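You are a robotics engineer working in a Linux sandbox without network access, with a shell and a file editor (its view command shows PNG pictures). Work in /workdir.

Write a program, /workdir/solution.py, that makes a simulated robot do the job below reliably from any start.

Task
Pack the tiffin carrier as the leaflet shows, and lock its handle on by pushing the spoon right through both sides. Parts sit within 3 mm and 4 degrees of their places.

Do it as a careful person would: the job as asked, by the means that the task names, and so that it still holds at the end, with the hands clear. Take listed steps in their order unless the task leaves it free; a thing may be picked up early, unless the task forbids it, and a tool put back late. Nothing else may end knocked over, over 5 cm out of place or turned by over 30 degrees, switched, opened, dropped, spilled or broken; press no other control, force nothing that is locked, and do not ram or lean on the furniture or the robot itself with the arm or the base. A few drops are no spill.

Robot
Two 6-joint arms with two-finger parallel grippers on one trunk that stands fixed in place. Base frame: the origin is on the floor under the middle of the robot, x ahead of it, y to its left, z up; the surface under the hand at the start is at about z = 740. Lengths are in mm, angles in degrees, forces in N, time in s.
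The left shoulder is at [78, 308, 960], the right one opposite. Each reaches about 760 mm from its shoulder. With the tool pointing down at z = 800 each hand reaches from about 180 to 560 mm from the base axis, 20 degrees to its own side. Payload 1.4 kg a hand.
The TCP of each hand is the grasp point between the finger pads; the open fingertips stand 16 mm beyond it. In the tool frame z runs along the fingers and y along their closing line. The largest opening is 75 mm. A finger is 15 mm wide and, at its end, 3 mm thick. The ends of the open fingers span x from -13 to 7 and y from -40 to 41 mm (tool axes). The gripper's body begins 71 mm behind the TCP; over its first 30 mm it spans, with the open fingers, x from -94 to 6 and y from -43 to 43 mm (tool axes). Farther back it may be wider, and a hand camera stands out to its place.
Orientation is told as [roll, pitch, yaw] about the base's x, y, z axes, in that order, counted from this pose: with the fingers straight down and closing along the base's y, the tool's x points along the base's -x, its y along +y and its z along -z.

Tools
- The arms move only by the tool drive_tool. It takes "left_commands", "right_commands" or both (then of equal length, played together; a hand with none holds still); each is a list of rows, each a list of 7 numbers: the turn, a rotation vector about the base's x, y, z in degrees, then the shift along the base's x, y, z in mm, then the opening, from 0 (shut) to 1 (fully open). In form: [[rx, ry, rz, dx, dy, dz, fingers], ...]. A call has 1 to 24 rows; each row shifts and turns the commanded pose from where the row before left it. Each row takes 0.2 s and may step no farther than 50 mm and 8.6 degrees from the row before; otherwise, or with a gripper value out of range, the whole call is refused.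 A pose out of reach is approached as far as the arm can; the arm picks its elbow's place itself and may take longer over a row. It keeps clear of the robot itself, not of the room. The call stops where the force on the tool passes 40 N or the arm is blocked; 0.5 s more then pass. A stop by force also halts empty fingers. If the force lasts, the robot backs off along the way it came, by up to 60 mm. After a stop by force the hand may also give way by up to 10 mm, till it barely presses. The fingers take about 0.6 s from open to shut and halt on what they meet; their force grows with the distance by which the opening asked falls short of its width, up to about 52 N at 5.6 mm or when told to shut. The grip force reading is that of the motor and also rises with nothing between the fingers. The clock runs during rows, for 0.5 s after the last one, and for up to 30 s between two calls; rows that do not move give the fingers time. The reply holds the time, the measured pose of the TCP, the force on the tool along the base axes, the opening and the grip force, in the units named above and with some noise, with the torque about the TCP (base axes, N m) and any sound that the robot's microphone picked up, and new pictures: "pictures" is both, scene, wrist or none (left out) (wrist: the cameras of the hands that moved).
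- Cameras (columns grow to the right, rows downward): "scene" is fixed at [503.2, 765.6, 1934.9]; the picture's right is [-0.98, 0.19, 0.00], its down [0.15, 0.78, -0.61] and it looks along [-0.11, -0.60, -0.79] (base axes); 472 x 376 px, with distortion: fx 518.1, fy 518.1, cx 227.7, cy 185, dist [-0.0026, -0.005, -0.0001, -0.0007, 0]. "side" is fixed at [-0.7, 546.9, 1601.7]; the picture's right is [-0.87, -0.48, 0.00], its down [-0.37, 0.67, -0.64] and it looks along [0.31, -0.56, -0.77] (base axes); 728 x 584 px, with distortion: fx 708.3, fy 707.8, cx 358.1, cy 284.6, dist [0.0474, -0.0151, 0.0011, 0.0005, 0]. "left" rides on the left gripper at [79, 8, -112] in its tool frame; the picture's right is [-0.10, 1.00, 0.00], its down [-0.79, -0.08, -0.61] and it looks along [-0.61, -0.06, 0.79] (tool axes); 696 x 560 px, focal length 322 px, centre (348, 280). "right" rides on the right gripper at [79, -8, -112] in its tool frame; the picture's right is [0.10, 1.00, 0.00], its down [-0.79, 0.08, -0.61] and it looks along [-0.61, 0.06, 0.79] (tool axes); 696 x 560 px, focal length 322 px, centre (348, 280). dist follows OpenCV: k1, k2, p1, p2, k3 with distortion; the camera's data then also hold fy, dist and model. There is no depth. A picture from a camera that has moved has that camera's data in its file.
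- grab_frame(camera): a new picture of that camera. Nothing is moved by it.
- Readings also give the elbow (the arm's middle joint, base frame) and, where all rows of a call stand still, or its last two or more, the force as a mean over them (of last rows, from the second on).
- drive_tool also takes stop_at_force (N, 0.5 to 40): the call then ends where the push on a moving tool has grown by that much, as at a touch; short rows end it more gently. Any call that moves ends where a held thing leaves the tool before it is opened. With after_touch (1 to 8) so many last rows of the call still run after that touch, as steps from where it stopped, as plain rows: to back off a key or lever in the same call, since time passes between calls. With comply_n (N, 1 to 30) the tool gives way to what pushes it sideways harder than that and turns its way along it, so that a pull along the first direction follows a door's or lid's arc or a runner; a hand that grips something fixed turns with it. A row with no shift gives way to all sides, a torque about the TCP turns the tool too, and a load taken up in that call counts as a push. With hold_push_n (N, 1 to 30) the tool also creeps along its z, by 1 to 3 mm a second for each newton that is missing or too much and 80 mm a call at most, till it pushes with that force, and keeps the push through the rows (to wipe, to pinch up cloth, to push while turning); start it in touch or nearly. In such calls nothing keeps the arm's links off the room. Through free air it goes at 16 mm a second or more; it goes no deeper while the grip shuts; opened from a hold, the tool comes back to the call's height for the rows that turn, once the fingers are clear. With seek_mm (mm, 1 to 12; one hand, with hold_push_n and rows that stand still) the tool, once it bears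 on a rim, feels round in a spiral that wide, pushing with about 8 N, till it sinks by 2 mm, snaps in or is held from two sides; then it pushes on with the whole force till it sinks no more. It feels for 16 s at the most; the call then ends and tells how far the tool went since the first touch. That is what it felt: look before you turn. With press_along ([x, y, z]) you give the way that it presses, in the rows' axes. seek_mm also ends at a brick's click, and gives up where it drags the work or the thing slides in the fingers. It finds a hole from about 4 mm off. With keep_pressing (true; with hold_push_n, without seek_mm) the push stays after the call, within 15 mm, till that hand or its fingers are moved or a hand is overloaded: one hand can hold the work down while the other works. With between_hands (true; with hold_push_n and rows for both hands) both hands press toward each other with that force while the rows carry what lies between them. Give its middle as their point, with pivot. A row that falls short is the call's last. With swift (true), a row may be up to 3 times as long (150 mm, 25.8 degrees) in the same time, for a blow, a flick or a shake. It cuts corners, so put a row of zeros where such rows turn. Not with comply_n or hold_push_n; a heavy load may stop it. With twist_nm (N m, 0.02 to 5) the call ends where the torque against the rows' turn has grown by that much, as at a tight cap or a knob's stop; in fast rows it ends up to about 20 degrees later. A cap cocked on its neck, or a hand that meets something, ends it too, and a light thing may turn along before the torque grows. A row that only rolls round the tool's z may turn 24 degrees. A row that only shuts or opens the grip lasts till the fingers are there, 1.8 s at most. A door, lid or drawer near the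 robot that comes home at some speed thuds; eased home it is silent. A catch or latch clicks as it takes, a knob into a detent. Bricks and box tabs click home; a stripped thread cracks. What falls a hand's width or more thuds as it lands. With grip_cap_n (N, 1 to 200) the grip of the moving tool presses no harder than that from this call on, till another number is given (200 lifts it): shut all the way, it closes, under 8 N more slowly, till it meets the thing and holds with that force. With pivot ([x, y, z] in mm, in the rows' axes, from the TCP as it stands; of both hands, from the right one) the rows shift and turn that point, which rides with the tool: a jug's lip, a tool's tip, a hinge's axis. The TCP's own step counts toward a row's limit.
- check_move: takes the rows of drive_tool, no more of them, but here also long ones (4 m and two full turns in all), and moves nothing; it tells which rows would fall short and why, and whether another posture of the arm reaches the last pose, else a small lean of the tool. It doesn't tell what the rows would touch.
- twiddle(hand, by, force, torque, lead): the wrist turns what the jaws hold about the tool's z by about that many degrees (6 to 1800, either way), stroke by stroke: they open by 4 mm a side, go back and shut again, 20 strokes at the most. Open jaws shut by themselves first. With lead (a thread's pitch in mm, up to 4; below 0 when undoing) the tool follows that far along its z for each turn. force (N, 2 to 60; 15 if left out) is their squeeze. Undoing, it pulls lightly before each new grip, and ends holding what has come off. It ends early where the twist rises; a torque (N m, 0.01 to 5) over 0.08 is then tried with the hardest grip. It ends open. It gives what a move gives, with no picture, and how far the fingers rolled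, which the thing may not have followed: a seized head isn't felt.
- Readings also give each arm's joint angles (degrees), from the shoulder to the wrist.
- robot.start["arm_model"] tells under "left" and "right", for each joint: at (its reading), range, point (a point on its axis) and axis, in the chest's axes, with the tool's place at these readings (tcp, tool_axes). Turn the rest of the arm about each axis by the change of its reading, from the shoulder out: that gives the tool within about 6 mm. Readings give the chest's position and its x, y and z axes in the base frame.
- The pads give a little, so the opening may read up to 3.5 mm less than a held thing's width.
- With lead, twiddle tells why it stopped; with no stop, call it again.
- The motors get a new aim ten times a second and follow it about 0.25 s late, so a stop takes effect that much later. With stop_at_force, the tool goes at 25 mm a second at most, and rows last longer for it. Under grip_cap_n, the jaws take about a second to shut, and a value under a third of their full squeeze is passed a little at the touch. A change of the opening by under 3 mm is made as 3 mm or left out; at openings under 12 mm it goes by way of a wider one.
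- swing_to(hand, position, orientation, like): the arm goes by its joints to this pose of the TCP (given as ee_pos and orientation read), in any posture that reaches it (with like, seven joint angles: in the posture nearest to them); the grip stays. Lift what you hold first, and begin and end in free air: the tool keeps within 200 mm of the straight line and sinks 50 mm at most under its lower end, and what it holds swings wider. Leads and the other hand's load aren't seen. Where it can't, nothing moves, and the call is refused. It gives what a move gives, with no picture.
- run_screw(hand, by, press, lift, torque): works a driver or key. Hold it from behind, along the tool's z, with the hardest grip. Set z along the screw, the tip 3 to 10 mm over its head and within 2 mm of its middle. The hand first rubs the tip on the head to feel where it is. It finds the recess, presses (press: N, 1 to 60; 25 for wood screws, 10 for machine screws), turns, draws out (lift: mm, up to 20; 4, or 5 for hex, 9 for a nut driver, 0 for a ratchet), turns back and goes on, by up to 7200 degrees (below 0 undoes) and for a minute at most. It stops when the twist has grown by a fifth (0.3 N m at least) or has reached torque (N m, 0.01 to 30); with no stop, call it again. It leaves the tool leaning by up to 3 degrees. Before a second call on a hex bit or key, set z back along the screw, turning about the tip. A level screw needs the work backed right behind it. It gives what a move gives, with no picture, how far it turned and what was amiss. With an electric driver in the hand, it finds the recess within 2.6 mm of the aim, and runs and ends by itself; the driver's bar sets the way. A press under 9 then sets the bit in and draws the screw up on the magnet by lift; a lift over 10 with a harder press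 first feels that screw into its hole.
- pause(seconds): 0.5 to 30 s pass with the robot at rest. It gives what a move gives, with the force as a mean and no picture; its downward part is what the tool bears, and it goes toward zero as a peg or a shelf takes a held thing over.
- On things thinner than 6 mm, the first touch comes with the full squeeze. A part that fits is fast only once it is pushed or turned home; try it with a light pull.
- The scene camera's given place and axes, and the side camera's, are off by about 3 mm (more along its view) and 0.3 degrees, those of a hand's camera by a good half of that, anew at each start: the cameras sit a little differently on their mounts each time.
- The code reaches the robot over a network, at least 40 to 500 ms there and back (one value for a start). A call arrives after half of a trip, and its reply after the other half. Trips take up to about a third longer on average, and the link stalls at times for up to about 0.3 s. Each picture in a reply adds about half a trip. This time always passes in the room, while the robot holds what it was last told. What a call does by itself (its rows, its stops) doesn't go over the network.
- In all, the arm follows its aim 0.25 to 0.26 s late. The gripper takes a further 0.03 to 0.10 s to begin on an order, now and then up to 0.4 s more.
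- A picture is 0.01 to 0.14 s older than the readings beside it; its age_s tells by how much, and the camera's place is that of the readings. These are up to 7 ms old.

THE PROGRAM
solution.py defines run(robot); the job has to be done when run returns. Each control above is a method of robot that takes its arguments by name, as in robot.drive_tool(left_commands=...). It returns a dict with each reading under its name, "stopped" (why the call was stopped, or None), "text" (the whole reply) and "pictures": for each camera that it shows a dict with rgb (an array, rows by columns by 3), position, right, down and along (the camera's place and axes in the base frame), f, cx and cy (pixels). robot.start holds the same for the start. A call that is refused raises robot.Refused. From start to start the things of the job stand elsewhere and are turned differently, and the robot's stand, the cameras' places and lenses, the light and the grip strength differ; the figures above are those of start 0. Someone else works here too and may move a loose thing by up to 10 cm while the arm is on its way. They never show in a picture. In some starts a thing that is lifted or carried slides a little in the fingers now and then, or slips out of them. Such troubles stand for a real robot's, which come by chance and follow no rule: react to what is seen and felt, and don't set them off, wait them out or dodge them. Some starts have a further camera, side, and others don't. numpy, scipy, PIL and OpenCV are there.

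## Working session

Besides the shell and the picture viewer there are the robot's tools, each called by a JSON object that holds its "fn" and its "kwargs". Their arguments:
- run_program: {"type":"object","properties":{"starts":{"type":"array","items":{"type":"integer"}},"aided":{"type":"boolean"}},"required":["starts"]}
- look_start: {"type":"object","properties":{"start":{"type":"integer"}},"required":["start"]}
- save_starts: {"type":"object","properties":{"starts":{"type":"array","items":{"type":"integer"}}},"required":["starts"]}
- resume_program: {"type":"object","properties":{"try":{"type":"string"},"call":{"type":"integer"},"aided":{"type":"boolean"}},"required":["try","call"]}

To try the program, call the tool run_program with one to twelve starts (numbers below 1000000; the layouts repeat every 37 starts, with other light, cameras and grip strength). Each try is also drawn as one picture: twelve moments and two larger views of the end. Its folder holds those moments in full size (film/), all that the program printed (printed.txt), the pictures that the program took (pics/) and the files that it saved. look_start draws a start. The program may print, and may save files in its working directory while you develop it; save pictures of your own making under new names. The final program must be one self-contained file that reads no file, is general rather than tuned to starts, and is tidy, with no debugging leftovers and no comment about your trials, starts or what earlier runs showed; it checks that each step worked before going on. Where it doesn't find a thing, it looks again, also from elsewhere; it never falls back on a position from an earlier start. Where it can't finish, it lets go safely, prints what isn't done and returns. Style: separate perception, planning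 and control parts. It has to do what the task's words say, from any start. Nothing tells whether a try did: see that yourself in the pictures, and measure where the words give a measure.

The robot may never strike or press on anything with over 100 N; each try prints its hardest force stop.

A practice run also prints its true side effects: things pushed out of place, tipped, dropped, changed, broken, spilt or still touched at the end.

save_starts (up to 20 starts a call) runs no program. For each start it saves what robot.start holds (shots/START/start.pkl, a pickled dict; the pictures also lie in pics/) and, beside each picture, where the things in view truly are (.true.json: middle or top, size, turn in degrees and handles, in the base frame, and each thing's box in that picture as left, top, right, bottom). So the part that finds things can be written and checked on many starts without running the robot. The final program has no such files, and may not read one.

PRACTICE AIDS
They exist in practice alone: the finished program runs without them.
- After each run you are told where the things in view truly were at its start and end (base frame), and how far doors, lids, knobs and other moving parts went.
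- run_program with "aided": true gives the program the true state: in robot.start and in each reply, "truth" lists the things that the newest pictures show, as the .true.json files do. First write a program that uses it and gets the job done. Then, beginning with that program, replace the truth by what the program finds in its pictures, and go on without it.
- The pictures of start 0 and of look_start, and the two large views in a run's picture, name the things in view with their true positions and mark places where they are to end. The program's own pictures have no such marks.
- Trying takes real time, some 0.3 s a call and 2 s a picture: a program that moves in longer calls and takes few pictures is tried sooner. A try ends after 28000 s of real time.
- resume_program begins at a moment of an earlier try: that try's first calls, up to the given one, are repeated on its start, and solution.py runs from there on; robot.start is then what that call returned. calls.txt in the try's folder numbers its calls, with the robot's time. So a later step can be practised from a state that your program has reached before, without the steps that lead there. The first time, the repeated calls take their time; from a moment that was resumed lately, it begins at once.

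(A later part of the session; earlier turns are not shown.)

```bash
cd /workdir && cat src/50_planning*
```

```text
# =============================================================================
# Planning
# =============================================================================

ROOM_ROUND_FRAME = 128
NESTING_PLAY = 1.2
HANDY, AWKWARD = 24, 42


class Trouble(Exception):
    """A step cannot go on as planned."""


class Workspace:
    """The room that one hand has among the things, the walls and the other arm."""

    def __init__(self, scene, side, ignored=()):
        self.arm, self.random = scene.arms[side], scene.random
        self.walls = scene.table[0, 0] + 640, scene.table[0, 1] + 3
        self.obstacles = [(inverse(thing.place), solid) for thing in scene.things.values()
                          if thing.found and thing.holder != side and thing not in ignored
                          for solid in thing.shape.solids]
        self.obstacles += [(np.eye(4), solid) for solid in TRUNK_SOLIDS]
        for arm in scene.arms.values():
            self.obstacles += [(inverse(arm.shoulder.place), solid) for solid in SHOULDER_SOLIDS]
            if arm is not self.arm and arm not in ignored:
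                hand = apply(arm.place, hand_balls(round(arm.opening))[::2, :3])
                forearm = arm.chain.balls(arm.joints[None])[0]
                self.obstacles += [(np.eye(4), Balls(hand, 35)), (np.eye(4), Balls(forearm, 65))]

    def clearance(self, tools, balls, joints=None):
        """For each tool pose, how far these balls, and the arm at these joints, stay clear."""
        points = balls[:, :3] @ tools[:, :3, :3].transpose(0, 2, 1) + tools[:, None, :3, 3]
        radii = balls[:, 3]
        if joints is not None:
            forearm = apply(self.arm.base, self.arm.chain.balls(joints))
            points = np.concatenate([points, forearm], axis=1)
            radii = np.r_[radii, np.full(forearm.shape[1], Chain.BALL_RADIUS)]
        gaps = np.minimum(points[..., 2] - TABLE_TOP,
                          np.minimum(self.walls[0] - points[..., 0], points[..., 1] - self.walls[1]))
        gaps = np.minimum(gaps - radii, 40).min(axis=1)
        low, high = (points - radii[:, None]).min(axis=1), (points + radii[:, None]).max(axis=1)
        for to_local, solid in self.obstacles:
            corners = apply(inverse(to_local), solid.corners)
            near = np.maximum(corners.min(axis=0) - high, low - corners.max(axis=0)).max(axis=1) < gaps
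            if near.any():
                distances = solid.distance(apply(to_local, points[near].reshape(-1, 3)))
                gaps[near] = np.minimum(gaps[near], (distances.reshape(-1, len(radii)) - radii).min(axis=1))
        return gaps

    def frees_fingers(self, tool, *openings):
        """Whether the fingers can go from one opening to the other with the tool at this pose."""
        balls = np.vstack([hand_balls(round(opening)) for opening in np.linspace(*openings, 12)])
        return self.clearance(tool[None], balls)[0] > 3

    def cost(self, tools, opening):
        """How awkward each tool pose is; infinite where it is out of reach or meets something."""
        joints, room = self.arm.true_joints(tools)
        costs, usable = np.full(len(tools), np.inf), room > 3
        if usable.any():
            gaps = self.clearance(tools[usable], hand_balls(opening), joints[usable])
            costs[usable] = (np.where(gaps > 0, 30 / (abs(gaps) + 3), np.inf) + 40 / room[usable]
                             + ((joints[usable, 4] - 90) / 45) ** 2)
        return costs


class Route:
    """A short way from one tool pose to another that is in reach and clear of everything.

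    A stop on it is the tool's position, its turn about the vertical, and the share that is
    done of the remaining turn. So a thing that is level at both ends stays level.
    """

    def __init__(self, space, start, goal, balls):
        self.space, self.start, self.balls = space, start, balls
        ends = np.array([start, goal])
        joints, rooms = space.arm.true_joints(ends)
        self.room, self.end_gaps = min(3, rooms.min() - 0.5), space.clearance(ends, balls, joints)
        sweep = ((joints[1] - joints[0]) * space.arm.chain.senses)[[0, 5]].sum()
        turn = yawed(-sweep) @ goal @ inverse(start)
        sweep += np.arctan2(turn[1, 0] - turn[0, 1], turn[0, 0] + turn[1, 1]) / DEG
        self.remainder = turn_of(yawed(-sweep) @ goal @ inverse(start))
        self.ends = np.array([[*start[:3, 3], 0, 0], [*goal[:3, 3], sweep, 1]])
        self.scales = np.array([1, 1, 1.3, 2, 2 * np.linalg.norm(self.remainder)])

    def tools(self, stops):
        turns = (Rotation.from_rotvec(stops[:, 3:4] * DEG * UP)
                 * Rotation.from_rotvec(stops[:, 4:] * DEG * self.remainder))
        tools = np.tile(np.eye(4), (len(stops), 1, 1))
        tools[:, :3, :3], tools[:, :3, 3] = turns.as_matrix() @ self.start[:3, :3], stops[:, :3]
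        return tools

    def clear(self, stops, margin):
        tools = self.tools(stops)
        joints, rooms = self.space.arm.true_joints(tools)
        away = np.linalg.norm((stops[:, None] - self.ends) * self.scales, axis=2)
        wanted = np.minimum((self.end_gaps - 2 + 0.1 * away).min(axis=1), margin)
        return (rooms > self.room) & (self.space.clearance(tools, self.balls, joints) > wanted)

    def random_stop(self):
        random = self.space.random
        stop = random.uniform(self.ends.min(axis=0) - (130, 130, 0, 50, 0),
                              self.ends.max(axis=0) + (100, 130, 0, 50, 0))
        stop[2] = random.uniform(self.ends[:, 2].min(), TABLE_TOP + 380)
        return stop

    def grow(self, tree, aim, margin):
        """Extends the nearest of a list of ways towards a stop; tells whether it got there."""
        way = tree[np.linalg.norm(([way[-1] for way in tree] - aim) * self.scales, axis=1).argmin()]
        leg = self.evenly([way[-1], aim], 16)[1:]
        count = np.r_[self.clear(leg, margin), False].argmin()
        tree += [[*way, stop] for stop in leg[:count]]
        return count == len(leg)

    def search(self, margin):
        """Grows ways from both ends at random till two meet; gives their stops, or None."""
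        outward, inward = [[self.ends[0]]], [[self.ends[1]]]
        for first, second in [(outward, inward), (inward, outward)] * 150:
            if self.grow(first, second[-1][-1], margin):
                return outward[-1] + inward[-1][-2::-1]
            self.grow(first, self.random_stop(), margin)
        return None

    def shortened(self, stops, margin):
        """Cuts corners at random, in all of a stop's numbers or in some, where that stays clear."""
        random, stops = self.space.random, self.evenly(stops, 16)
        for _ in range(70):
            first, last = np.sort(random.integers(-3, len(stops) + 3, 2).clip(0, len(stops) - 1))
            part = stops[first:last + 1]
            cut = np.where(random.random(5) < 0.7, np.linspace(part[0], part[-1], len(part)), part)
            if abs(cut - part).max() > 2 and self.clear(cut, margin).all():
                part[:] = cut
        return stops

    def evenly(self, stops, step):
        marks = np.r_[0, np.linalg.norm(np.diff(stops, axis=0) * self.scales, axis=1).cumsum()]
        even = np.linspace(0, marks[-1], 2 + int(marks[-1] / step))
        return np.array([np.interp(even, marks, values) for values in np.transpose(stops)]).T

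    def poses(self):
        for margin in (18, 12, 7):
            stops = self.search(margin)
            if stops:
                return self.tools(self.evenly(self.shortened(stops, margin), 26)[1:])
        raise Trouble("there is no clear way for the hand")


def grasp(tip, heading=0.0, tilt=0.0, lean=0.0):
    """The tool's pose with its fingertips here, tilted ahead and leaning aside."""
    return (pose(tip, (0, 0, heading)) @ pose(turn=(lean, 0, 0)) @ pose(turn=(0, -tilt, 0))
            @ FINGERS_DOWN @ pose((0, 0, -16)))


def backed_off(tools, distance):
    """The tool drawn back halfway between straight up and along its fingers."""
    return shifted(tools, distance * unit(UP - tools[..., :3, 2]))


def load_balls(thing, grip):
    """Small balls, in the tool's axes, on the outline of a thing held with this grip."""
    points = apply(inverse(grip), thing.shape.points)
    return np.c_[points, np.full(len(points), 2.0)]


class Hold:
    """How a kind of thing is held.

    Its grips are pairs of a penalty and the tool's pose in the thing's axes. Its spins are
    pairs of a penalty and a turn of the grip about the vertical through the pivot; where the
    thing is not round, the closing fingers turn it into line.
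    """

    def __init__(self, grips, width, mass, spins=None, pivot=(0, 0, 0), loose=14):
        self.penalties, self.grips = map(np.array, zip(*grips))
        self.spin_penalties, angles = zip(*(spins or [(0, angle) for angle in range(0, 360, 10)]))
        self.spins = np.array([pose(pivot, (0, 0, angle)) @ inverse(pose(pivot)) for angle in angles])
        self.width, self.wide, self.loose, self.mass = width, width + 18, width + loose, mass

    def fits(self, opening):
        """Whether shut fingers that stand this far apart have the thing between them."""
        return max(self.width - 6, 0.8) < opening < self.width + 8


def tin_hold(mass):
    return Hold([(((tilt - 10) / 9) ** 2,
                  grasp((tilt / 5 - 3, side * 50.8, 28.5 + abs(tilt) / 10), 0, tilt))
                 for side in (-1, 1) for tilt in (-20, -10, 0, 10, 20, 30, 40, 46, 52)], 3, mass)


CUP_HOLD = Hold([(((tilt - 12) / 16) ** 2, grasp((0, 0, 15), 0, tilt)) for tilt in range(-12, 49, 6)],
                42, 0.06, loose=8)
LID_HOLD = Hold([(((tilt - 12) / 14) ** 2, grasp((0, 0, 14), 0, tilt)) for tilt in range(-18, 46, 9)],
                21, 0.08)
HANDLE_HOLD = Hold([(((tilt - 24) / 14) ** 2, grasp((0, 0, 62), 0, tilt) @ pose((4, 0, 12)))
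                    for tilt in range(-16, 73, 8)], 15, 0.1,
                   [((skew / 10) ** 2, end + skew) for end in (0, 180) for skew in range(-40, 41, 10)])
SPOON_HOLD = Hold([(((tilt - 24) / 8) ** 2 + (lean / 4) ** 2 + (skew / 5) ** 2,
                    grasp((69, 0, 7 - abs(lean) / 8), 180 + skew, tilt, lean) @ pose((3, 0, 6)))
                   for skew in (-35, -20, -10, -5, 0, 5, 10, 20, 35) for tilt in (8, 16, 24, 32, 40)
                   for lean in (-16, -11, -6, 0, 6, 11, 16)], 31, 0.03, [(0, 0)])
FRAME_HOLD = Hold([(((tilt - 5) / 12) ** 2, grasp((end * 56.5, 0, 186), heading, tilt))
                   for end in (-1, 1) for heading in (-90, 90) for tilt in range(-10, 41, 10)],
                  3, 0.25, [(0, 0)])
HOLDS = {"frame": FRAME_HOLD, "rice tin": tin_hold(0.27), "spinach tin": tin_hold(0.22),
         "bean tin": tin_hold(0.21), "empty tin": tin_hold(0.08),
         "pickle cup": CUP_HOLD, "curd cup": CUP_HOLD,
         "lid": LID_HOLD, "handle": HANDLE_HOLD, "spoon": SPOON_HOLD}


class Target:
    """Where a thing is to go: level, at an offset from the foot of the stack or of a spot.

    Each of its ways lists the offsets, in its own axes, over which the thing may come in.
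    """

    def __init__(self, offset, ways, yaws=range(0, 360, 5), below=None, frame=None):
        self.offset, self.ways, self.yaws, self.below, self.frame = offset, ways, yaws, below, frame

    def place(self, shift=(0, 0, 0), yaw=0):
        foot = pose(UP * TABLE_TOP)
        if self.frame:
            # The parts nest with some play, which is used to keep them near the frame's axis.
            middle = self.below.place[:2, 3]
            inward = apply(self.frame.place, UP * self.offset[2])[:2] - middle
            middle = middle + unit(inward) * min(np.linalg.norm(inward), NESTING_PLAY)
            foot = pose((*middle, self.frame.place[2, 3]), UP * yaw_of(self.frame.place))
        return foot @ pose(np.add(self.offset, shift), UP * yaw)

    def entered_by(self, thing):
        """Whether a thing is on the last straight stretch to its place in the frame."""
        offset, entry = apply(inverse(self.place()), thing.place[:3, 3]), np.array(self.ways[-1][-1])
        nearest = entry * np.clip(offset @ entry / (entry @ entry), 0, 1)
        return bool(self.frame) and math.dist(offset, nearest) < 10

    def way_out(self, thing):
        """The shift (base axes) that takes a thing that has entered back out into free air."""
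        entry = self.place(self.ways[0][-1])[:3, 3]
        outward = unit(entry - self.place()[:3, 3])
        return outward * max((entry - thing.place[:3, 3]) @ outward, 0)


def packing_targets(things):
    """The leaflet's steps in their order. The spoon's bowl ends on the frame's +x side."""
    frame = below = things["frame"]
    targets, height = {}, FRAME_FLOOR
    for name in ("rice tin", "spinach tin", "bean tin", "empty tin"):
        above = FRAME_HEIGHT + 15 - height
        ways = [[(0, side * 70, lift), (0, side * 30, lift), (0, 0, lift)]
                for lift in np.arange(16, above - 30, 35) for side in (-1, 1)]
        targets[name] = Target(UP * height, ways + [[UP * above]], below=below, frame=frame)
        below, height = things[name], height + TIN_PITCH
    for name, x in (("pickle cup", 24), ("curd cup", -24)):
        targets[name] = Target((x, 0, height - TIN_PITCH + TIN_FLOOR), [[UP * 50]], below=below, frame=frame)
    targets["lid"] = Target(UP * height, [[UP * 58]], below=below, frame=frame)
    targets["handle"] = Target(UP * HANDLE_SEAT, [[UP * 42]], (0, 180), frame, frame)
    targets["spoon"] = Target((17, 0, SPOON_SEAT), [[(150, 0, 0)]], (0,), frame, frame)
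    return targets


Plan = collections.namedtuple("Plan", "cost side spin grip target yaw way", defaults=[None] * 6)
NO_PLAN = Plan(np.inf)


def cheapest(plans):
    return min(plans, key=lambda plan: plan.cost, default=NO_PLAN)


class Carry:
    """Plans how one hand takes a thing to a target, with the other arm out of the way."""

    def __init__(self, scene, side, thing):
        self.side, self.thing, self.hold = side, thing, HOLDS[thing.name]
        ignored = [thing, *scene.arms.values()]
        self.space = Workspace(scene, side, ignored)
        self.load_space = Workspace(scene, side, ignored + scene.stack())

    def from_place(self, place, target):
        hold = self.hold
        opening = hold.loose if self.thing.parent else hold.wide
        tools = (place @ hold.spins[:, None] @ hold.grips).reshape(-1, 4, 4)
        costs = self.space.cost(tools, opening) + self.space.cost(backed_off(tools, 55), opening)
        costs = costs.reshape(len(hold.spins), -1) + np.add.outer(hold.spin_penalties, hold.penalties)
        return self.with_grips(hold.grips, target, costs.min(axis=0), hold.spins[costs.argmin(axis=0)])

    def with_grips(self, grips, target, grip_costs=(0.0,), spins=(None,)):
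        tools = np.array([target.place(yaw=yaw) for yaw in target.yaws])[:, None] @ grips
        tools, loose, best = tools.reshape(-1, 4, 4), self.hold.loose, NO_PLAN
        costs = 2 * self.space.cost(tools, loose) + self.space.cost(backed_off(tools, 45), loose)
        costs = costs.reshape(-1, len(grips)) + grip_costs
        for turn, index in zip(*np.unravel_index(np.argsort(costs, axis=None)[:30], costs.shape)):
            grip, yaw = grips[index], target.yaws[turn]
            for way in target.ways:
                entry = target.place(way[0])[:2, 3]
                cost = costs[turn, index] + way[0][2] / 20 + math.dist(entry, self.thing.place[:2, 3]) / 40
                if cost + 2 < best.cost:
                    cost += self.way_cost([target.place(shift, yaw) @ grip for shift in way], grip)
                    best = cheapest([best, Plan(cost, self.side, spins[index], grip, target, yaw, way)])
        return best

    def way_cost(self, tools, grip):
        gap = self.load_space.clearance(np.array(tools), load_balls(self.thing, grip)).min()
        return self.space.cost(np.array(tools), self.hold.width).max() + (30 / gap if gap > 6 else np.inf)


def plan_view(scene, side, thing, outline, direction, angle):
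    """A tool pose from which a hand sees this outline of a thing, at that angle from a line."""
    points = apply(thing.place, outline[:, :3])
    middle = points.mean(axis=0)
    choices = np.array(list(itertools.product(range(-120, 121, 12), range(-10, 65, 12), (170, 210, 250, 300))))
    tools = np.array([grasp(middle, heading, tilt) @ pose((0.36 * distance - 79, 0, 128 - 0.93 * distance))
                      for heading, tilt, distance in choices])
    eyes = (tools @ scene.arms[side].mount)[:, :3, 3]
    angles = np.arccos(abs(unit(eyes - middle) @ unit(direction))) / DEG
    costs = 3 * Workspace(scene, side).cost(tools, 75) + choices[:, 2] / 15 + abs(angles - angle) / 3
    if costs.min() == np.inf:
        raise Trouble(f"the {side} hand cannot get a view of the {thing.name}")
    return tools[min(np.argsort(costs)[:40], key=lambda index: (
        costs[index] - 25 * scene.unhidden(eyes[index], points, thing).mean()))]


def free_gaps(scene, spots, ignored):
    """How far each of these spots on the table is from its edges and from the things on it."""
    gaps = np.minimum(spots - scene.table[0], scene.table[1] - spots).min(axis=1) - 15
    points = np.c_[spots, np.full(len(spots), TABLE_TOP + 10)]
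    for to_local, solid in Workspace(scene, "left", [*ignored, *scene.arms.values()]).obstacles:
        gaps = np.minimum(gaps, solid.distance(apply(to_local, points)))
    return gaps


def table_spots(scene, thing, stand):
    """Free spots away from the frame's stand where a thing can be set down, the handiest first."""
    spots = TABLE_GRID[::5, ::5, :2].reshape(-1, 2)
    gaps = free_gaps(scene, spots, [thing]) - np.linalg.norm(thing.shape.points[:, :2], axis=1).max()
    free = (gaps > 10) & (np.linalg.norm(spots - stand, axis=1) > ROOM_ROUND_FRAME + 10)
    spots, gaps, chosen = spots[free], gaps[free], []
    for spot in spots[np.argsort(np.linalg.norm(spots - (350, 0), axis=1) + 2000 / gaps)]:
        if all(math.dist(spot, other) > 60 for other in chosen):
            chosen.append(spot)
    return [Target((*spot, 0), [[UP * 40]], range(0, 360, 15)) for spot in chosen[:10]]


def direct_carry(scene, thing, target):
    if thing.holder:
        return Carry(scene, thing.holder, thing).with_grips(inverse(thing.local)[None], target)
    return cheapest(Carry(scene, side, thing).from_place(thing.place, target) for side in scene.arms)


def plan_carry(scene, thing, target):
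    """The best way to bring a thing to its target, or to a spot from where it can get there."""
    best = direct_carry(scene, thing, target)
    if best.cost < (np.inf if thing.holder else AWKWARD):
        return best
    for spot in table_spots(scene, thing, target.place()[:2, 3]):
        turns = [(yaw,) for yaw in spot.yaws] if thing.shape.symmetry else [spot.yaws]
        for yaws in turns:
            first = direct_carry(scene, thing, Target(spot.offset, spot.ways, yaws))
            if first.cost + 10 < best.cost:
                onward = cheapest(Carry(scene, side, thing).from_place(spot.place(yaw=yaws[0]), target)
                                  for side in scene.arms)
                best = cheapest([best, first._replace(cost=first.cost + onward.cost)])
    if best.cost == np.inf:
        raise Trouble(f"no hand can bring the {thing.name} to its place")
    return best


def plan_aside(scene, thing):
    """The best way to set a held thing down on the table."""
    spots = table_spots(scene, thing, scene.things["frame"].place[:2, 3])
    plan = cheapest(direct_carry(scene, thing, spot) for spot in spots)
    if plan.cost == np.inf:
        raise Trouble(f"there is no room to set the {thing.name} down")
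    return plan


def stand_costs(scene, places):
    """For each of these poses of the frame, how awkward the right hand's last steps would be."""
    tools = np.array([grasp((23, 0, 195), 180, 6), grasp((-23, 0, 145), 180, 36),
                      grasp((0, 0, 275), 180, 32), grasp((236, 0, 190), 180, 24),
                      grasp((236, 0, 190), 180, 24, -24)])
    space = Workspace(scene, "right", [*scene.arms.values(), *map(scene.things.get, HOLDS)])
    costs = space.cost((places[:, None] @ tools).reshape(-1, 4, 4), 31)
    return costs.reshape(len(places), -1).sum(axis=1)


def plan_stand(scene):
    """The next thing to move, with its target, to have the frame stand handy; None if it does."""
    frame = scene.things["frame"]
    present = stand_costs(scene, frame.place[None])[0]
    if present < HANDY:
        return None
    movable = [thing for thing in map(scene.things.get, HOLDS)
               if thing.found and thing not in scene.stack() and thing.shape is not SPOON]
    spots = frame.place[:2, 3] + np.mgrid[-225:121:15, -210:211:15].reshape(2, -1).T
    reach = np.linalg.norm(spots - scene.arms["right"].shoulder.place[:2, 3], axis=1)
    spots = spots[(abs(reach - 400) < 80) & (free_gaps(scene, spots, movable + scene.stack()) > 70)]
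    places = np.array([pose((*spot, TABLE_TOP), UP * yaw) for spot in spots for yaw in range(-140, -90, 8)])
    in_the_way = [[thing for thing in movable
                   if math.dist(thing.place[:2, 3], place[:2, 3]) < ROOM_ROUND_FRAME] for place in places]
    costs = (stand_costs(scene, places) + [10 * len(things) for things in in_the_way]
             + np.linalg.norm((places - frame.place)[:, :3, 3], axis=1) / 25)
    for index in np.argsort(costs)[:12]:
        if costs[index] + 8 < present:
            spot, (thing, *_) = places[index, :2, 3], in_the_way[index] + [frame]
            targets = ([Target((*spot, 0), [[UP * 25]], [yaw_of(places[index])])] if thing is frame
                       else table_spots(scene, thing, spot))
            plan = cheapest(direct_carry(scene, thing, target) for target in targets)
            if plan.target:
                return thing, plan.target
    return None
```

```bash
cd /workdir && cat src/30_estimate* 
```

```text
# =============================================================================
# Perception: the estimate of where the arms and the things are
# =============================================================================


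class Belief:
    """A Kalman filter's state: the arms' errors and small corrections to all poses."""

    def __init__(self):
        self.mean, self.covariance, self.bodies = np.zeros(0), np.zeros((0, 0)), []

    def add(self, mean, deviations):
        start = len(self.mean)
        self.mean = np.r_[self.mean, mean]
        self.covariance = block_diag(self.covariance, np.diag(np.square(deviations)))
        return slice(start, len(self.mean))

    def fade(self, part, kept, deviations):
        """Keeps that share of what is known of some entries, and adds new doubt."""
        self.mean[part] *= kept
        self.covariance[part] *= kept
        self.covariance[:, part] *= kept
        self.covariance[part, part] += np.diag(np.square(deviations))

    def update(self, measure, common_noise=0.0, rounds=3):
        """Takes in a measurement of a pose.

        measure() gives, for the present mean, the misses, their weights, their slopes
        by a twist of the pose, and that twist's slopes by the state. The common noise is
        the covariance of a false twist that all the misses share.
        """
        before = self.mean
        for _ in range(rounds):
            misses, weights, slopes, jacobian = measure()
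            information = slopes.T @ (weights[:, None] * slopes)
            shared = self.covariance @ jacobian.T
            gain = shared @ np.linalg.inv(np.eye(6) + information @ (jacobian @ shared + common_noise))
            misses = misses + slopes @ jacobian @ (self.mean - before)
            self.mean = before + gain @ slopes.T @ (weights * misses)
        covariance = self.covariance - gain @ information @ shared.T
        self.covariance = (covariance + covariance.T) / 2
        for body in self.bodies:
            body.local = body.local @ twisted(self.mean[body.part])
            self.mean[body.part] = 0

    def saved(self):
        return self.mean.copy(), self.covariance.copy(), [body.local for body in self.bodies]

    def restore(self, saved):
        self.mean, self.covariance = saved[0].copy(), saved[1].copy()
        for body, local in zip(self.bodies, saved[2]):
            body.local = local


class Body:
    """Something with an estimated pose, on its own or riding on a parent."""

    def __init__(self, belief, local, deviations, parent=None):
        self.belief, self.local, self.parent = belief, local, parent
        self.part = belief.add(np.zeros(6), deviations)
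        belief.bodies.append(self)

    def locate(self):
        """The pose, and the slopes of its twist (base axes) by the state."""
        place, jacobian = self.parent_located()
        place = place @ self.local @ twisted(self.belief.mean[self.part])
        jacobian[:, self.part] = adjoint(place)
        return place, jacobian

    def parent_located(self):
        if self.parent:
            return self.parent.locate()
        return np.eye(4), np.zeros((6, len(self.belief.mean)))

    @property
    def place(self):
        return self.locate()[0]

    def seen_from(self, other):
        """The pose in the other's axes, and the slopes of its own twist by the state."""
        (place, jacobian), (base, base_jacobian) = self.locate(), other.locate()
        return inverse(base) @ place, adjoint(inverse(place)) @ (jacobian - base_jacobian)

    def attach(self, parent):
        """Changes the parent and keeps the pose, with all that is known of it."""
        belief, (place, jacobian) = self.belief, self.locate()
        self.parent = parent
        base, base_jacobian = self.parent_located()
        self.local = inverse(base) @ place
        change = np.eye(len(belief.mean))
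        change[self.part] = adjoint(inverse(place)) @ (jacobian - base_jacobian)
        belief.covariance = change @ belief.covariance @ change.T

    def doubt(self, deviations, about=None):
        """Allows for a motion of this size, in its own axes or in those of a given pose."""
        motion = adjoint(np.eye(4) if about is None else inverse(self.place) @ about) * deviations
        self.belief.covariance[self.part, self.part] += motion @ motion.T

    def turn(self, turn):
        """Turns its own axes, with all that is known of it."""
        self.local = self.local @ turn
        change, covariance = adjoint(inverse(turn)), self.belief.covariance
        covariance[self.part] = change @ covariance[self.part]
        covariance[:, self.part] = covariance[:, self.part] @ change.T

    def restart(self, local, deviations, parent=None):
        self.parent, self.local = parent, local
        self.belief.fade(self.part, 0, deviations)


class Thing(Body):
    """A thing of the job. It is missing while it does not show where it was last found."""

    def __init__(self, belief, name):
        super().__init__(belief, np.eye(4), np.zeros(6))
        self.name, self.shape, self.found, self.missing = name, SHAPES[name], False, True

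    def lose(self):
        self.attach(None)
        self.missing = True

    @property
    def holder(self):
        """The side whose hand holds it or what it stands in, if any."""
        return self.parent.side if isinstance(self.parent, Arm) else self.parent and self.parent.holder


class Arm:
    """Where a hand truly is: its joints have offsets, bend under load and have play."""

    WANDER = np.array([0.10, 0.10, 0.12, 0.15, 0.12, 0.12])

    def __init__(self, belief, side, start):
        self.belief, self.side = belief, side
        self.chain = Chain(start["arm_model"][side], np.array(start["chest position"]))
        self.offset = belief.add(np.zeros(6), [1.6, 1.2, 1.5, 3.5, 2.5, 4.0])
        self.flex = belief.add([0, 0.05, 0.3, 0.3, 0.1, 0.1], [0, 0.08, 0.15, 0.25, 0.25, 0.3])
        self.play = belief.add([-0.15, -0.04, -0.06, -0.06, -0.05, -0.06], [0.06] * 6)
        self.wander = belief.add(np.zeros(6), self.WANDER)
        self.shoulder = Body(belief, pose(self.chain.points[0]), spread(0.3, 0.1, 10, 10))
        self.load, self.load_at = 0.0, np.zeros(3)
        self.joints = self.command = self.chain.solve(read_pose(start, side)[None])[0][0]
        self.read(start)
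        self.mount = inverse(read_pose(start, side)) @ camera_pose(start["pictures"][side])
        self.camera = Body(belief, self.mount, spread(0.2, 0.2, 1.5, 2.0), self)

    def read(self, reply):
        self.opening = reply[self.side + "_gripper_width"]
        self.stands_at(read_pose(reply, self.side))

    def stands_at(self, reading):
        """Takes in the tool's pose as the motors tell it."""
        before, self.joints = self.joints, self.chain.solve(reading[None])[0][0]
        self.torques = self.chain.weight_torques(self.joints, self.load, self.load_at)
        self.pull = np.tanh((self.command - self.joints) / 0.15)
        travel = np.linalg.norm(self.joints - before)
        kept = np.exp(-travel / 40 - min(travel, 0.5) / 5)
        self.belief.fade(self.wander, kept, self.WANDER * np.sqrt(1 - kept ** 2))

    def joint_errors(self, torques, pull=0.0):
        mean = self.belief.mean
        return (mean[self.offset] + mean[self.flex] * torques + mean[self.play] * pull
                + mean[self.wander])

    @property
    def base(self):
        return self.shoulder.place @ pose(-self.chain.points[0])

    def true_joints(self, tools):
        return self.chain.solve(inverse(self.base) @ tools, self.joint_errors(self.torques))

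    def readings_at(self, tools):
        """What the joints read when the tool truly is at these poses."""
        return np.array([
            joints - self.joint_errors(self.chain.weight_torques(
                joints - self.joint_errors(self.torques), self.load, self.load_at))
            for joints in self.true_joints(tools)[0]])

    def locate(self):
        base, jacobian = self.shoulder.locate()
        base = base @ pose(-self.chain.points[0])
        tool, points, axes = self.chain.forward(
            self.joints + self.joint_errors(self.torques, self.pull))
        twists = adjoint(base) @ np.c_[axes, np.cross(points, axes)].T * DEG
        jacobian[:, self.offset] = jacobian[:, self.wander] = twists
        jacobian[:, self.flex] = twists * self.torques
        jacobian[:, self.play] = twists * self.pull
        return base @ tool, jacobian

    @property
    def place(self):
        return self.locate()[0]


def read_pose(reply, side):
    turn = Rotation.from_euler("xyz", reply[side + "_orientation"], degrees=True)
    return pose(reply[side + "_ee_pos"], turn.as_rotvec() / DEG) @ FINGERS_DOWN


def camera_pose(data):
    axes = np.array([data["right"], data["down"], data["along"]]).T
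    return pose(data["position"], turn_of(axes))
```

```bash
cd /workdir && cat src/40_vision*
```

```text
# =============================================================================
# Perception: finding things in the hand cameras' pictures
# =============================================================================


# Bounds on log(red / green), log(blue / green) and log(green), counted from the table's colour.
COLOURS = {"table": ((-0.45, -0.1, -1.2), (0.13, 0.3, 0.6)),
           "yellow": ((0.3, -2.0, -1.2), (0.85, -0.55, 0.9)),
           "green": ((-0.25, -0.9, -1.4), (0.28, -0.11, 0.25)),
           "red": ((0.62, -0.55, -1.8), (2.0, 0.3, 0.1)),
           "wood": ((0.38, -0.52, -1.0), (0.7, -0.17, 0.4)),
           "steel": ((0.14, -0.13, -0.5), (0.4, 0.2, 2.0)),
           "black": ((0.08, -0.2, -3.0), (0.5, 0.25, -0.3))}
LANDMARKS = ["rice tin", "spinach tin", "bean tin", "lid", "pickle cup"]
LIKELY = 0.3
LEVEL = 0.02
# How far a thing may slide in the fingers, as a twist of the tool.
SLIDE = np.array([2 * DEG, 6 * DEG, 3 * DEG, 3, 0.2, 3])
KEPT_PICTURES = 7
GRID_STEP = 3
TABLE_GRID = np.moveaxis(np.mgrid[120:900:GRID_STEP, -660:460:GRID_STEP, 0:1], 0, -1)[:, :, 0]
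TABLE_GRID = TABLE_GRID + UP * TABLE_TOP


def sample(image, pixels):
    pixels = pixels.astype(np.float32)
    return cv2.remap(image, pixels[..., 0], pixels[..., 1], cv2.INTER_LINEAR,
                     borderMode=cv2.BORDER_REPLICATE)


class Picture:
    """One picture of a hand camera, with a mask of where its own gripper is not."""

    def __init__(self, arm, data, screens):
        self.arm, self.camera, self.screens = arm, arm.camera, screens
        self.rgb = np.asarray(data["rgb"])
        self.focal, self.centre = data["f"], np.array([data["cx"], data["cy"]]) - 0.5
        self.tones = cv2.GaussianBlur(np.sqrt(self.rgb.astype(np.float32) / 255), (0, 0), 0.7)
        free = np.ones(self.rgb.shape[:2], np.uint8)
        for solid in finger_solids(round(arm.opening)) + HAND_SOLIDS[:1]:
            pixels = self.project(apply(inverse(self.camera.local), solid.corners))
            cv2.fillConvexPoly(free, cv2.convexHull(pixels.astype(np.int32)), 0)
        free[[0, -1]] = free[:, [0, -1]] = 0
        self.free = cv2.erode(free, np.ones((11, 11), np.uint8))

    def project(self, points):
        """The pixels of points that are given in the camera's axes."""
        return points[..., :2] / np.maximum(points[..., 2:], 1.0) * self.focal + self.centre

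    def values(self, image, points):
        """What an image holds where these points (base frame) show."""
        pixels = self.project(apply(inverse(self.camera.place), points))
        pixels = np.rint(pixels.clip(0, np.array(self.free.shape[::-1]) - 1)).astype(int)
        return image[pixels[..., 1], pixels[..., 0]]

    def shows(self, points):
        return self.values(self.free, points) > 0

    def colours(self):
        """A mask for each colour; the table's own colour makes up for the light."""
        red, green, blue = cv2.split(np.log(cv2.GaussianBlur(self.rgb, (0, 0), 1.0) + np.float32(8)))
        shades = cv2.merge([red - green, blue - green, green])
        seen = self.values(shades, TABLE_GRID[::5, ::5])[self.shows(TABLE_GRID[::5, ::5])]
        table = np.array([-0.26, -0.04, 4.7])
        for width in (0.14, 0.08):
            like = seen[abs(seen - table)[:, :2].max(axis=1) < width]
            table = np.median(like, axis=0) if len(like) > 30 else table
        masks = {name: cv2.inRange(shades, table + low, table + high) > 0
                 for name, (low, high) in COLOURS.items()}
        return {**masks, **{"no " + name: ~mask for name, mask in masks.items()}}

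    def outline_pixels(self, place, samples):
        """The pixels and normals of outline samples, for a place in the camera's axes."""
        pixels = self.project(apply(place, samples[:, :3]))
        ahead = self.project(apply(place, samples[:, :3] + samples[:, 3:6])) - pixels
        return pixels, unit(ahead[:, ::-1] * [1, -1])

    def outline_strength(self, place, samples):
        """How strong the edges are close to an outline at that place (base frame)."""
        pixels, normals = self.outline_pixels(inverse(self.camera.place) @ place, samples)
        strengths = self.edge_strengths(pixels, normals, np.arange(-2.0, 3), samples[:, 6])
        shown = self.shows(apply(place, samples[:, :3]))
        return np.mean((np.minimum(strengths.max(axis=1), 0.1) - 0.03) * shown)

    def pixel_slopes(self, place, points, normals):
        """How far a twist of a thing at that place moves its points along these normals."""
        seen = apply(place, points)
        depth = seen[:, 2:]
        along = np.c_[normals, -(normals * seen[:, :2] / depth).sum(axis=1)] * self.focal / depth
        along = along @ place[:3, :3]
        return np.c_[np.cross(points, along), along]

    def edge_strengths(self, pixels, normals, offsets, ridges):
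        """How well a step in colour, or a bright ridge, shows across each outline sample."""
        normals = normals[:, None]
        places = pixels[:, None] + offsets[:, None] * normals
        along = normals[..., ::-1] * [1.2, -1.2]

        def tones(shift):
            return sum(sample(self.tones, places + shift * normals + k * along)
                       for k in (-1, 0, 1)) / 3

        steps = np.linalg.norm(tones(0.8) - tones(-0.8), axis=-1)
        if not ridges.any():
            return steps
        width = (ridges / 2 + 1.2)[:, None, None]
        middle, inside, outside = (tones(shift).min(axis=-1) for shift in (0, width, -width))
        crests = middle - (inside + outside) / 2 - 0.2 * abs(inside - outside)
        return np.where(ridges[:, None] > 0, 1.5 * np.maximum(crests, 0), steps)


class OutlineMatch:
    """The outline of a thing, laid on the edges of a picture near where it is expected."""

    STEP = 0.25
    EDGE = 0.05

    def __init__(self, picture, thing, samples, random):
        self.picture, self.thing, self.points = picture, thing, samples[:, :3]
        place, jacobian = thing.seen_from(picture.camera)
        pixels, self.normals = picture.outline_pixels(place, samples)
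        self.scales = picture.focal / apply(place, self.points)[:, 2]
        values, vectors = np.linalg.eigh(jacobian @ thing.belief.covariance @ jacobian.T)
        modes = (picture.pixel_slopes(place, self.points, self.normals)
                 @ (vectors * np.sqrt(np.maximum(values, 0))))
        self.doubt = np.linalg.norm(modes, axis=1).max()
        reach = min(3 * self.doubt + 3, 45)
        offsets = np.arange(-reach, reach, self.STEP)
        strengths = picture.edge_strengths(pixels, self.normals, offsets,
                                           samples[:, 6] * self.scales)
        shifts = self.search(modes, offsets, strengths, random)
        found, self.trust = self.nearest_edges(shifts, offsets, strengths)
        self.targets = pixels + found[:, None] * self.normals
        # Glints shift the edges, so an outline's size and form tell little of its distance and tilt.
        middle = self.points.mean(axis=0)
        size = np.linalg.norm(self.points.std(axis=0))
        ray = np.r_[0, 0, 0, middle - inverse(place)[:3, 3]] / size
        twists = np.c_[ray, adjoint(pose(middle)) * np.repeat([0.5 / size, 0.15], 3)]
        self.common_noise = twists @ twists.T

    def search(self, modes, offsets, strengths, random):
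        """The shifts of the samples under the likeliest motion, found from coarse to fine."""
        merits = (strengths ** 2 / (strengths ** 2 + 2 * self.EDGE ** 2)).astype(np.float32)
        merits *= strengths >= cv2.dilate(strengths, np.ones((1, 7)))
        rows = np.arange(len(modes))
        mean, scatter = np.zeros(6), 1.3 * np.eye(6)
        for blur in np.geomspace(max(self.doubt / 3, 0.8), 0.6, 4 + int(min(self.doubt, 6))):
            smooth = cv2.GaussianBlur(merits, (0, 1), blur / self.STEP) * 2.5 * blur / self.STEP
            tries = mean + random.standard_normal((500, 6)) @ scatter
            columns = np.rint((tries @ modes.T - offsets[0]) / self.STEP).astype(int)
            scores = (np.minimum(smooth, 1)[rows, columns.clip(0, len(offsets) - 1)].mean(axis=1)
                      - 0.006 * (tries ** 2).sum(axis=1))
            best = tries[np.argsort(scores)[-25:]]
            mean = best[-12:].mean(axis=0)
            scatter = np.linalg.cholesky(1.3 * np.cov(best.T) + 1e-6 * np.eye(6)).T
        return modes @ mean

    def nearest_edges(self, shifts, offsets, strengths):
        peaks = strengths * (strengths >= cv2.dilate(strengths, np.ones((1, 7))))
        trust = peaks ** 2 / (peaks ** 2 + self.EDGE ** 2)
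        nearness = np.exp(-0.5 * ((offsets - shifts[:, None]) / 1.3) ** 2)
        columns = (trust * nearness).argmax(axis=1)
        return offsets[columns], trust[np.arange(len(columns)), columns]

    def measure(self):
        place, jacobian = self.thing.seen_from(self.picture.camera)
        misses = ((self.targets - self.picture.project(apply(place, self.points))) * self.normals).sum(1)
        noise = np.hypot(0.4, 0.25 * self.scales)
        # Neighbouring samples share their errors, so many count for little more than a few.
        weights = self.trust / (noise ** 2 + misses ** 2) / (1 + self.trust.sum() / 40)
        return misses, weights, self.picture.pixel_slopes(place, self.points, self.normals), jacobian

    def support(self):
        """The share of the outline that lies on edges, apart from the noise that all of it shares."""
        misses, weights, slopes, _ = self.measure()
        pull = self.common_noise @ slopes.T * weights
        misses -= slopes @ np.linalg.solve(np.eye(6) + pull @ slopes, pull @ misses)
        return np.mean(self.trust * np.exp(-0.5 * (misses / np.hypot(0.6, 0.4 * self.scales)) ** 2))


def colour_map(pictures, colour, height):
    """Over the table's grid, the share of the pictures that show a colour at that height."""
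    plane, hits, views = TABLE_GRID + UP * height, 0.1, 0.3
    for picture in pictures:
        seen = picture.values(picture.free * (1 + picture.colours[colour]), plane)
        hits, views = hits + (seen == 2), views + (seen > 0)
    return (hits / views).astype(np.float32)


def likely_places(pictures, shape, lie, allowed, count):
    """The poses over the table at which the colours of a shape that lies like this match best."""
    lie = shifted(lie, apply(lie, shape.patches[0][1]).mean(axis=0) * [-1, -1, 0])
    yaws = range(0, shape.symmetry, 4) if shape.symmetry and shape is not FRAME else [0]
    scores = np.tile(allowed.astype(np.float32), (len(yaws), 1, 1))
    _, rows, columns = scores.shape
    for colour, points in shape.patches:
        heights = np.rint(apply(lie, points)[:, 2])
        hits = {height: np.pad(colour_map(pictures, colour, height), 80) for height in set(heights)}
        for score, yaw in zip(scores, yaws):
            steps = np.rint(apply(yawed(yaw) @ lie, points) / GRID_STEP).astype(int) + 80
            score *= sum(hits[height][i:i + rows, j:j + columns]
                         for (i, j, _), height in zip(steps, heights)) / len(steps)
    scores = gaussian_filter(scores, 0.8, mode=("wrap", "nearest", "nearest"), truncate=2)
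    places, best = [], scores.max()
    while len(places) < count and scores.max() > max(0.3 ** len(shape.patches), best / 2):
        turn, i, j = np.unravel_index(scores.argmax(), scores.shape)
        places.append(pose(TABLE_GRID[i, j], UP * yaws[turn]) @ lie)
        scores[:, max(i - 13, 0):i + 14, max(j - 13, 0):j + 14] = 0
    return places


class Scene:
    """What is known of the arms, the table and the things, and how pictures add to it."""

    def __init__(self, start):
        self.belief, self.random = Belief(), np.random.default_rng(0)
        self.arms = {side: Arm(self.belief, side, start) for side in ("left", "right")}
        self.things = {name: Thing(self.belief, name) for name in SHAPES}
        # Of the frame's two like ends, the one towards the right shoulder counts as +x.
        self.things["frame"].local = yawed(-120)
        self.viewpoints = itertools.cycle(
            [Body(self.belief, np.eye(4), np.zeros(6)) for _ in range(KEPT_PICTURES)])
        self.table = np.array([TABLE_GRID[0, 0, :2], TABLE_GRID[-1, -1, :2]])

    def saved(self):
        return self.belief.saved(), [(thing.found, thing.missing) for thing in self.things.values()]

    def restore(self, saved):
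        self.belief.restore(saved[0])
        for thing, flags in zip(self.things.values(), saved[1]):
            thing.found, thing.missing = flags

    def stack(self, base=None):
        """A thing, by default the frame, and all that has been packed into it, from the bottom up."""
        base = base or self.things["frame"]
        return [base] + sorted((thing for thing in self.things.values() if thing.parent is base),
                               key=lambda part: part.local[2, 3])

    def top_of(self, thing):
        """The highest large part that has been packed into a thing, or else the thing itself."""
        return [thing, *(part for part in self.stack(thing) if part.shape.radius > 25)][-1]

    def gripped(self, thing, arm, grip):
        """Notes that the fingers have shut on a thing, and so have centred it between them."""
        point = thing.shape.patches[0][1].mean(axis=0) if thing.shape.symmetry == 0 else grip[:3, 3]

        def measure():
            place, jacobian = thing.seen_from(arm)
            miss = apply(inverse(grip), point) - apply(place, point)
            slopes = np.r_[np.cross(point, place[1, :3]), place[1, :3]]
            return miss[1:2], np.array([0.4 ** -2]), slopes[None], jacobian

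        thing.attach(arm)
        thing.doubt([1.2 * DEG, 1.2 * DEG, 2 * DEG, 1, 3, 0.3],
                    about=pose(arm.place[:3, 3], UP * yaw_of(arm.place)))
        self.belief.update(measure)

    def settled(self, thing, height=0.0):
        """Notes that a thing stands level, at that height over the table."""
        def measure():
            place, jacobian = thing.locate()
            misses = np.array([-place[2, 1], place[2, 0], TABLE_TOP + height - place[2, 3]])
            return (misses, spread(LEVEL, 0, 0, 0.2)[[0, 1, 5]] ** -2, np.eye(6)[[0, 1, 5]],
                    adjoint(inverse(place)) @ jacobian)

        self.belief.update(measure)

    def picture(self, side, data):
        self.arms[side].stands_at(camera_pose(data) @ inverse(self.arms[side].mount))
        screens = [(arm.place, finger_solids(round(arm.opening)) + HAND_SOLIDS + CAMERA_SOLIDS, 3)
                   for arm in self.arms.values() if arm.side != side]
        return Picture(self.arms[side], data, screens)

    def keep(self, picture):
        """Leaves the picture's viewpoint in the filter, for use after the arm has moved on."""
        viewpoint = next(self.viewpoints)
        viewpoint.restart(np.eye(4), np.zeros(6), picture.camera)
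        viewpoint.attach(None)
        picture.camera = viewpoint

    def visible(self, picture, points, owner):
        """Which of these points (base frame) of a thing the picture shows."""
        shown = picture.shows(points)
        shown[shown] = self.unhidden(picture.camera.place[:3, 3], points[shown], owner, picture.screens)
        return shown

    def unhidden(self, eye, points, owner, screens=()):
        """Which of these points of a thing no thing or further screen hides from the eye."""
        shown = np.ones(len(points), bool)
        things = [(thing.place, thing.shape.solids, -0.5 if thing is owner else 0.5)
                  for thing in self.things.values() if thing.found or thing is owner]
        for place, solids, margin in [*things, *screens]:
            to_local = inverse(place)
            local_eye, local = apply(to_local, eye), apply(to_local, points)
            for solid in solids:
                if shown.any():
                    shown[shown] = ~solid.hides(local_eye, local[shown], margin)
        return shown

    def shown_outline(self, picture, parts):
        """The outline samples of these parts that a picture shows, in the axes of the first."""
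        outlines = [moved(part.shape.outline, part.place) for part in parts]
        return moved(np.vstack([outline[self.visible(picture, outline[:, :3], part)]
                                for outline, part in zip(outlines, parts)]), inverse(parts[0].place))

    def fit(self, picture, thing, *riders):
        """Corrects the estimate by a thing's outline; gives its support, or None if unseen.

        With its riders' outlines too, the fit is a rough one that leaves doubt for those to come.
        """
        for attempt in range(3):
            samples = self.shown_outline(picture, [thing, *riders])
            if len(samples) < 18:
                return None
            before = self.belief.covariance
            match = OutlineMatch(picture, thing, samples, self.random)
            self.belief.update(match.measure, match.common_noise)
            done = match.doubt < 3 or attempt == 2
            if riders or not done:
                self.belief.covariance += (before - self.belief.covariance) * min(2.5 / match.doubt, 1) ** 2
            if done:
                return match.support()

    def colour_match(self, picture, thing):
        """How well a thing's main colour shows where it is thought to be; None if it is hidden."""
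        colour, points = thing.shape.patches[0]
        points = apply(thing.place, points)
        shown = self.visible(picture, points, thing)
        return picture.values(picture.colours[colour], points[shown]).mean() if shown.mean() > 0.3 else None

    def lacks_colour(self, picture, thing):
        share = self.colour_match(picture, thing)
        return share is not None and share < 0.2

    def track(self, picture, thing, *riders):
        """Looks for a thing where it is thought to be; gives the match's merit, if it shows."""
        start = self.belief.saved()
        merit = self.fit(picture, thing, *riders)
        if merit is not None and not (thing.parent or riders):
            colours = self.colour_match(picture, thing)
            merit *= 0.9 if colours is None else min(1, 0.5 + colours)
        if (merit or 0) < LIKELY:
            self.belief.restore(start)
        return merit

    def follow(self, picture, thing):
        """Tracks a thing and what is in it; it may have been pushed, or have slid in the fingers."""
        start, parts = self.belief.saved(), self.stack(thing)
        merit = self.track(picture, *parts)
        if merit is not None and merit < 0.75:
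            unmoved = self.belief.saved()
            to_beat = max(merit, LIKELY) + 1.3 / math.sqrt(len(self.shown_outline(picture, parts)) + 1)
            self.belief.restore(start)
            if thing.holder:
                thing.doubt(SLIDE, about=self.arms[thing.holder].place)
            else:
                thing.doubt(spread(0, 5, 6, 0))
            if_moved = self.track(picture, *parts) or 0
            if if_moved > to_beat:
                merit = if_moved
            else:
                self.belief.restore(unmoved)
        return {part.name: self.track(picture, part) if parts[1:] else merit for part in parts}

    def observe(self, picture):
        """Tracks all known things: the round ones first, and of them the nearest."""
        eye, merits = picture.camera.place[:3, 3], {}
        known = [thing for thing in self.things.values()
                 if thing.found and not isinstance(thing.parent, Thing)]
        for thing in sorted(known, key=lambda thing: (self.top_of(thing).shape.symmetry,
                                                      math.dist(thing.place[:3, 3], eye))):
            merits.update(self.follow(picture, thing))
            top = self.top_of(thing)
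            merit = max(merits[part.name] or 0 for part in (thing, top))
            if merit >= LIKELY or thing.holder:
                thing.missing = False
            elif merit and self.lacks_colour(picture, top):
                thing.missing = True
        return merits

    def sight(self, picture, thing, place):
        """Corrects the estimate so that the thing shows about where that place does now."""
        key = np.tile(thing.shape.patches[0][1].mean(axis=0), (2, 1))
        target = picture.project(apply(inverse(picture.camera.place) @ place, key[0]))

        def measure():
            seen, jacobian = thing.seen_from(picture.camera)
            noise = np.hypot(2, 3 * picture.focal / seen[2, 3])
            return (target - picture.project(apply(seen, key[0])), np.full(2, noise ** -2),
                    picture.pixel_slopes(seen, key, np.eye(2)), jacobian)

        self.belief.update(measure)

    def free_spots(self, thing):
        """The cells of the table's grid at which no other thing stands."""
        spots = TABLE_GRID[..., :2]
        free = ((spots > self.table[0] - 10) & (spots < self.table[1] + 10)).all(axis=-1)
        for other in self.things.values():
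            if other.found and other is not thing and not other.parent:
                free &= (np.linalg.norm(spots - other.place[:2, 3], axis=-1)
                         > other.shape.radius + thing.shape.radius - 15)
        return free

    def search(self, pictures, thing):
        """Looks for a thing anywhere on the table; gives the weight of evidence found."""
        start, best, evidence = self.belief.saved(), None, 0.15
        top, last = self.top_of(thing), thing.place
        rise = top.place[2, 3] - last[2, 3]
        lies, free = top.shape.lies, self.free_spots(thing)
        sway, count = (2.5, 2) if lies[1:] else (LEVEL, 4)
        places = [place for lie in lies
                  for place in likely_places(pictures, top.shape, shifted(lie, UP * rise), free, count)]
        for place in places:
            points = apply(place, top.shape.patches[0][1])
            views = sorted(pictures, reverse=True, key=lambda picture: (
                picture.shows(points).mean() ** 2 / math.dist(picture.camera.place[:3, 3], points[0])))
            if thing.missing:
                thing.restart(shifted(place, -rise * UP), spread(sway, 3, 60, sway + 0.2))
            self.sight(views[0], top, place)
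            if thing.shape is FRAME:
                self.fit(views[0], top)
                self.turn_uprights(views, thing, yaw_of(last))
            merits = [self.track(picture, part) for picture in views for part in {top: 0, thing: 0}]
            total = sum(merit - LIKELY for merit in merits if merit is not None)
            if total > evidence:
                best, evidence = self.belief.saved(), total
            self.belief.restore(start)
        if not best:
            return 0
        self.belief.restore(best)
        thing.found, thing.missing = True, False
        return evidence

    @staticmethod
    def turn_uprights(pictures, frame, last_yaw):
        """Turns the frame about its round base till its uprights lie on edges."""
        places = [pose(frame.place[:3, 3], UP * (last_yaw + turn)) for turn in range(-90, 90, 2)]
        frame.restart(max(places, key=lambda place: sum(
            picture.outline_strength(place, mirrored(UPRIGHT, 0)) for picture in pictures)),
            spread(LEVEL, 3, 3, 0.2))

    def take_bearings(self, picture):
        """Tracks all things in a wide view; if few of them match, the arm's errors are found anew."""
        start = self.saved()
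        merits = np.array([merit for merit in self.observe(picture).values() if merit is not None])
        if (merits > 0.45).sum() <= len(merits) / 2:
            self.restore(start)
            self.calibrate(picture)
            self.observe(picture)
        for name in LANDMARKS:
            if not self.things[name].found:
                self.search([picture], self.things[name])
        self.keep(picture)

    def calibrate(self, picture):
        """Finds the bulk of an arm's errors from the plainest things on the table."""
        start, trials = self.saved(), [(0, self.saved())]
        doubts = self.belief.covariance.copy()
        things = [thing for thing in map(self.things.get, LANDMARKS) if not thing.parent]
        for first in range(len(things)):
            evidence = sum(self.search([picture], thing) for thing in things[first:] + things[:first])
            trials.append((evidence, self.saved()))
            self.restore(start)
        self.restore(max(trials, key=lambda trial: trial[0])[1])
        self.belief.covariance += 0.03 * doubts
        for thing in things:
            thing.doubt(spread(0, 0, 1.5, 0))

    def measure_table(self, pictures):
        """Finds the table's bounds; walls stand at its far and right edges."""
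        seen = cv2.morphologyEx(np.uint8(colour_map(pictures, "table", 0) > 0.5),
                                cv2.MORPH_OPEN, np.ones((7, 7)))
        _, _, boxes, _ = cv2.connectedComponentsWithStats(seen)
        j, i, columns, rows, _ = max(boxes[1:], key=lambda box: box[4])
        self.table = np.array([TABLE_GRID[i, j, :2], TABLE_GRID[i + rows - 1, j + columns - 1, :2]])
```

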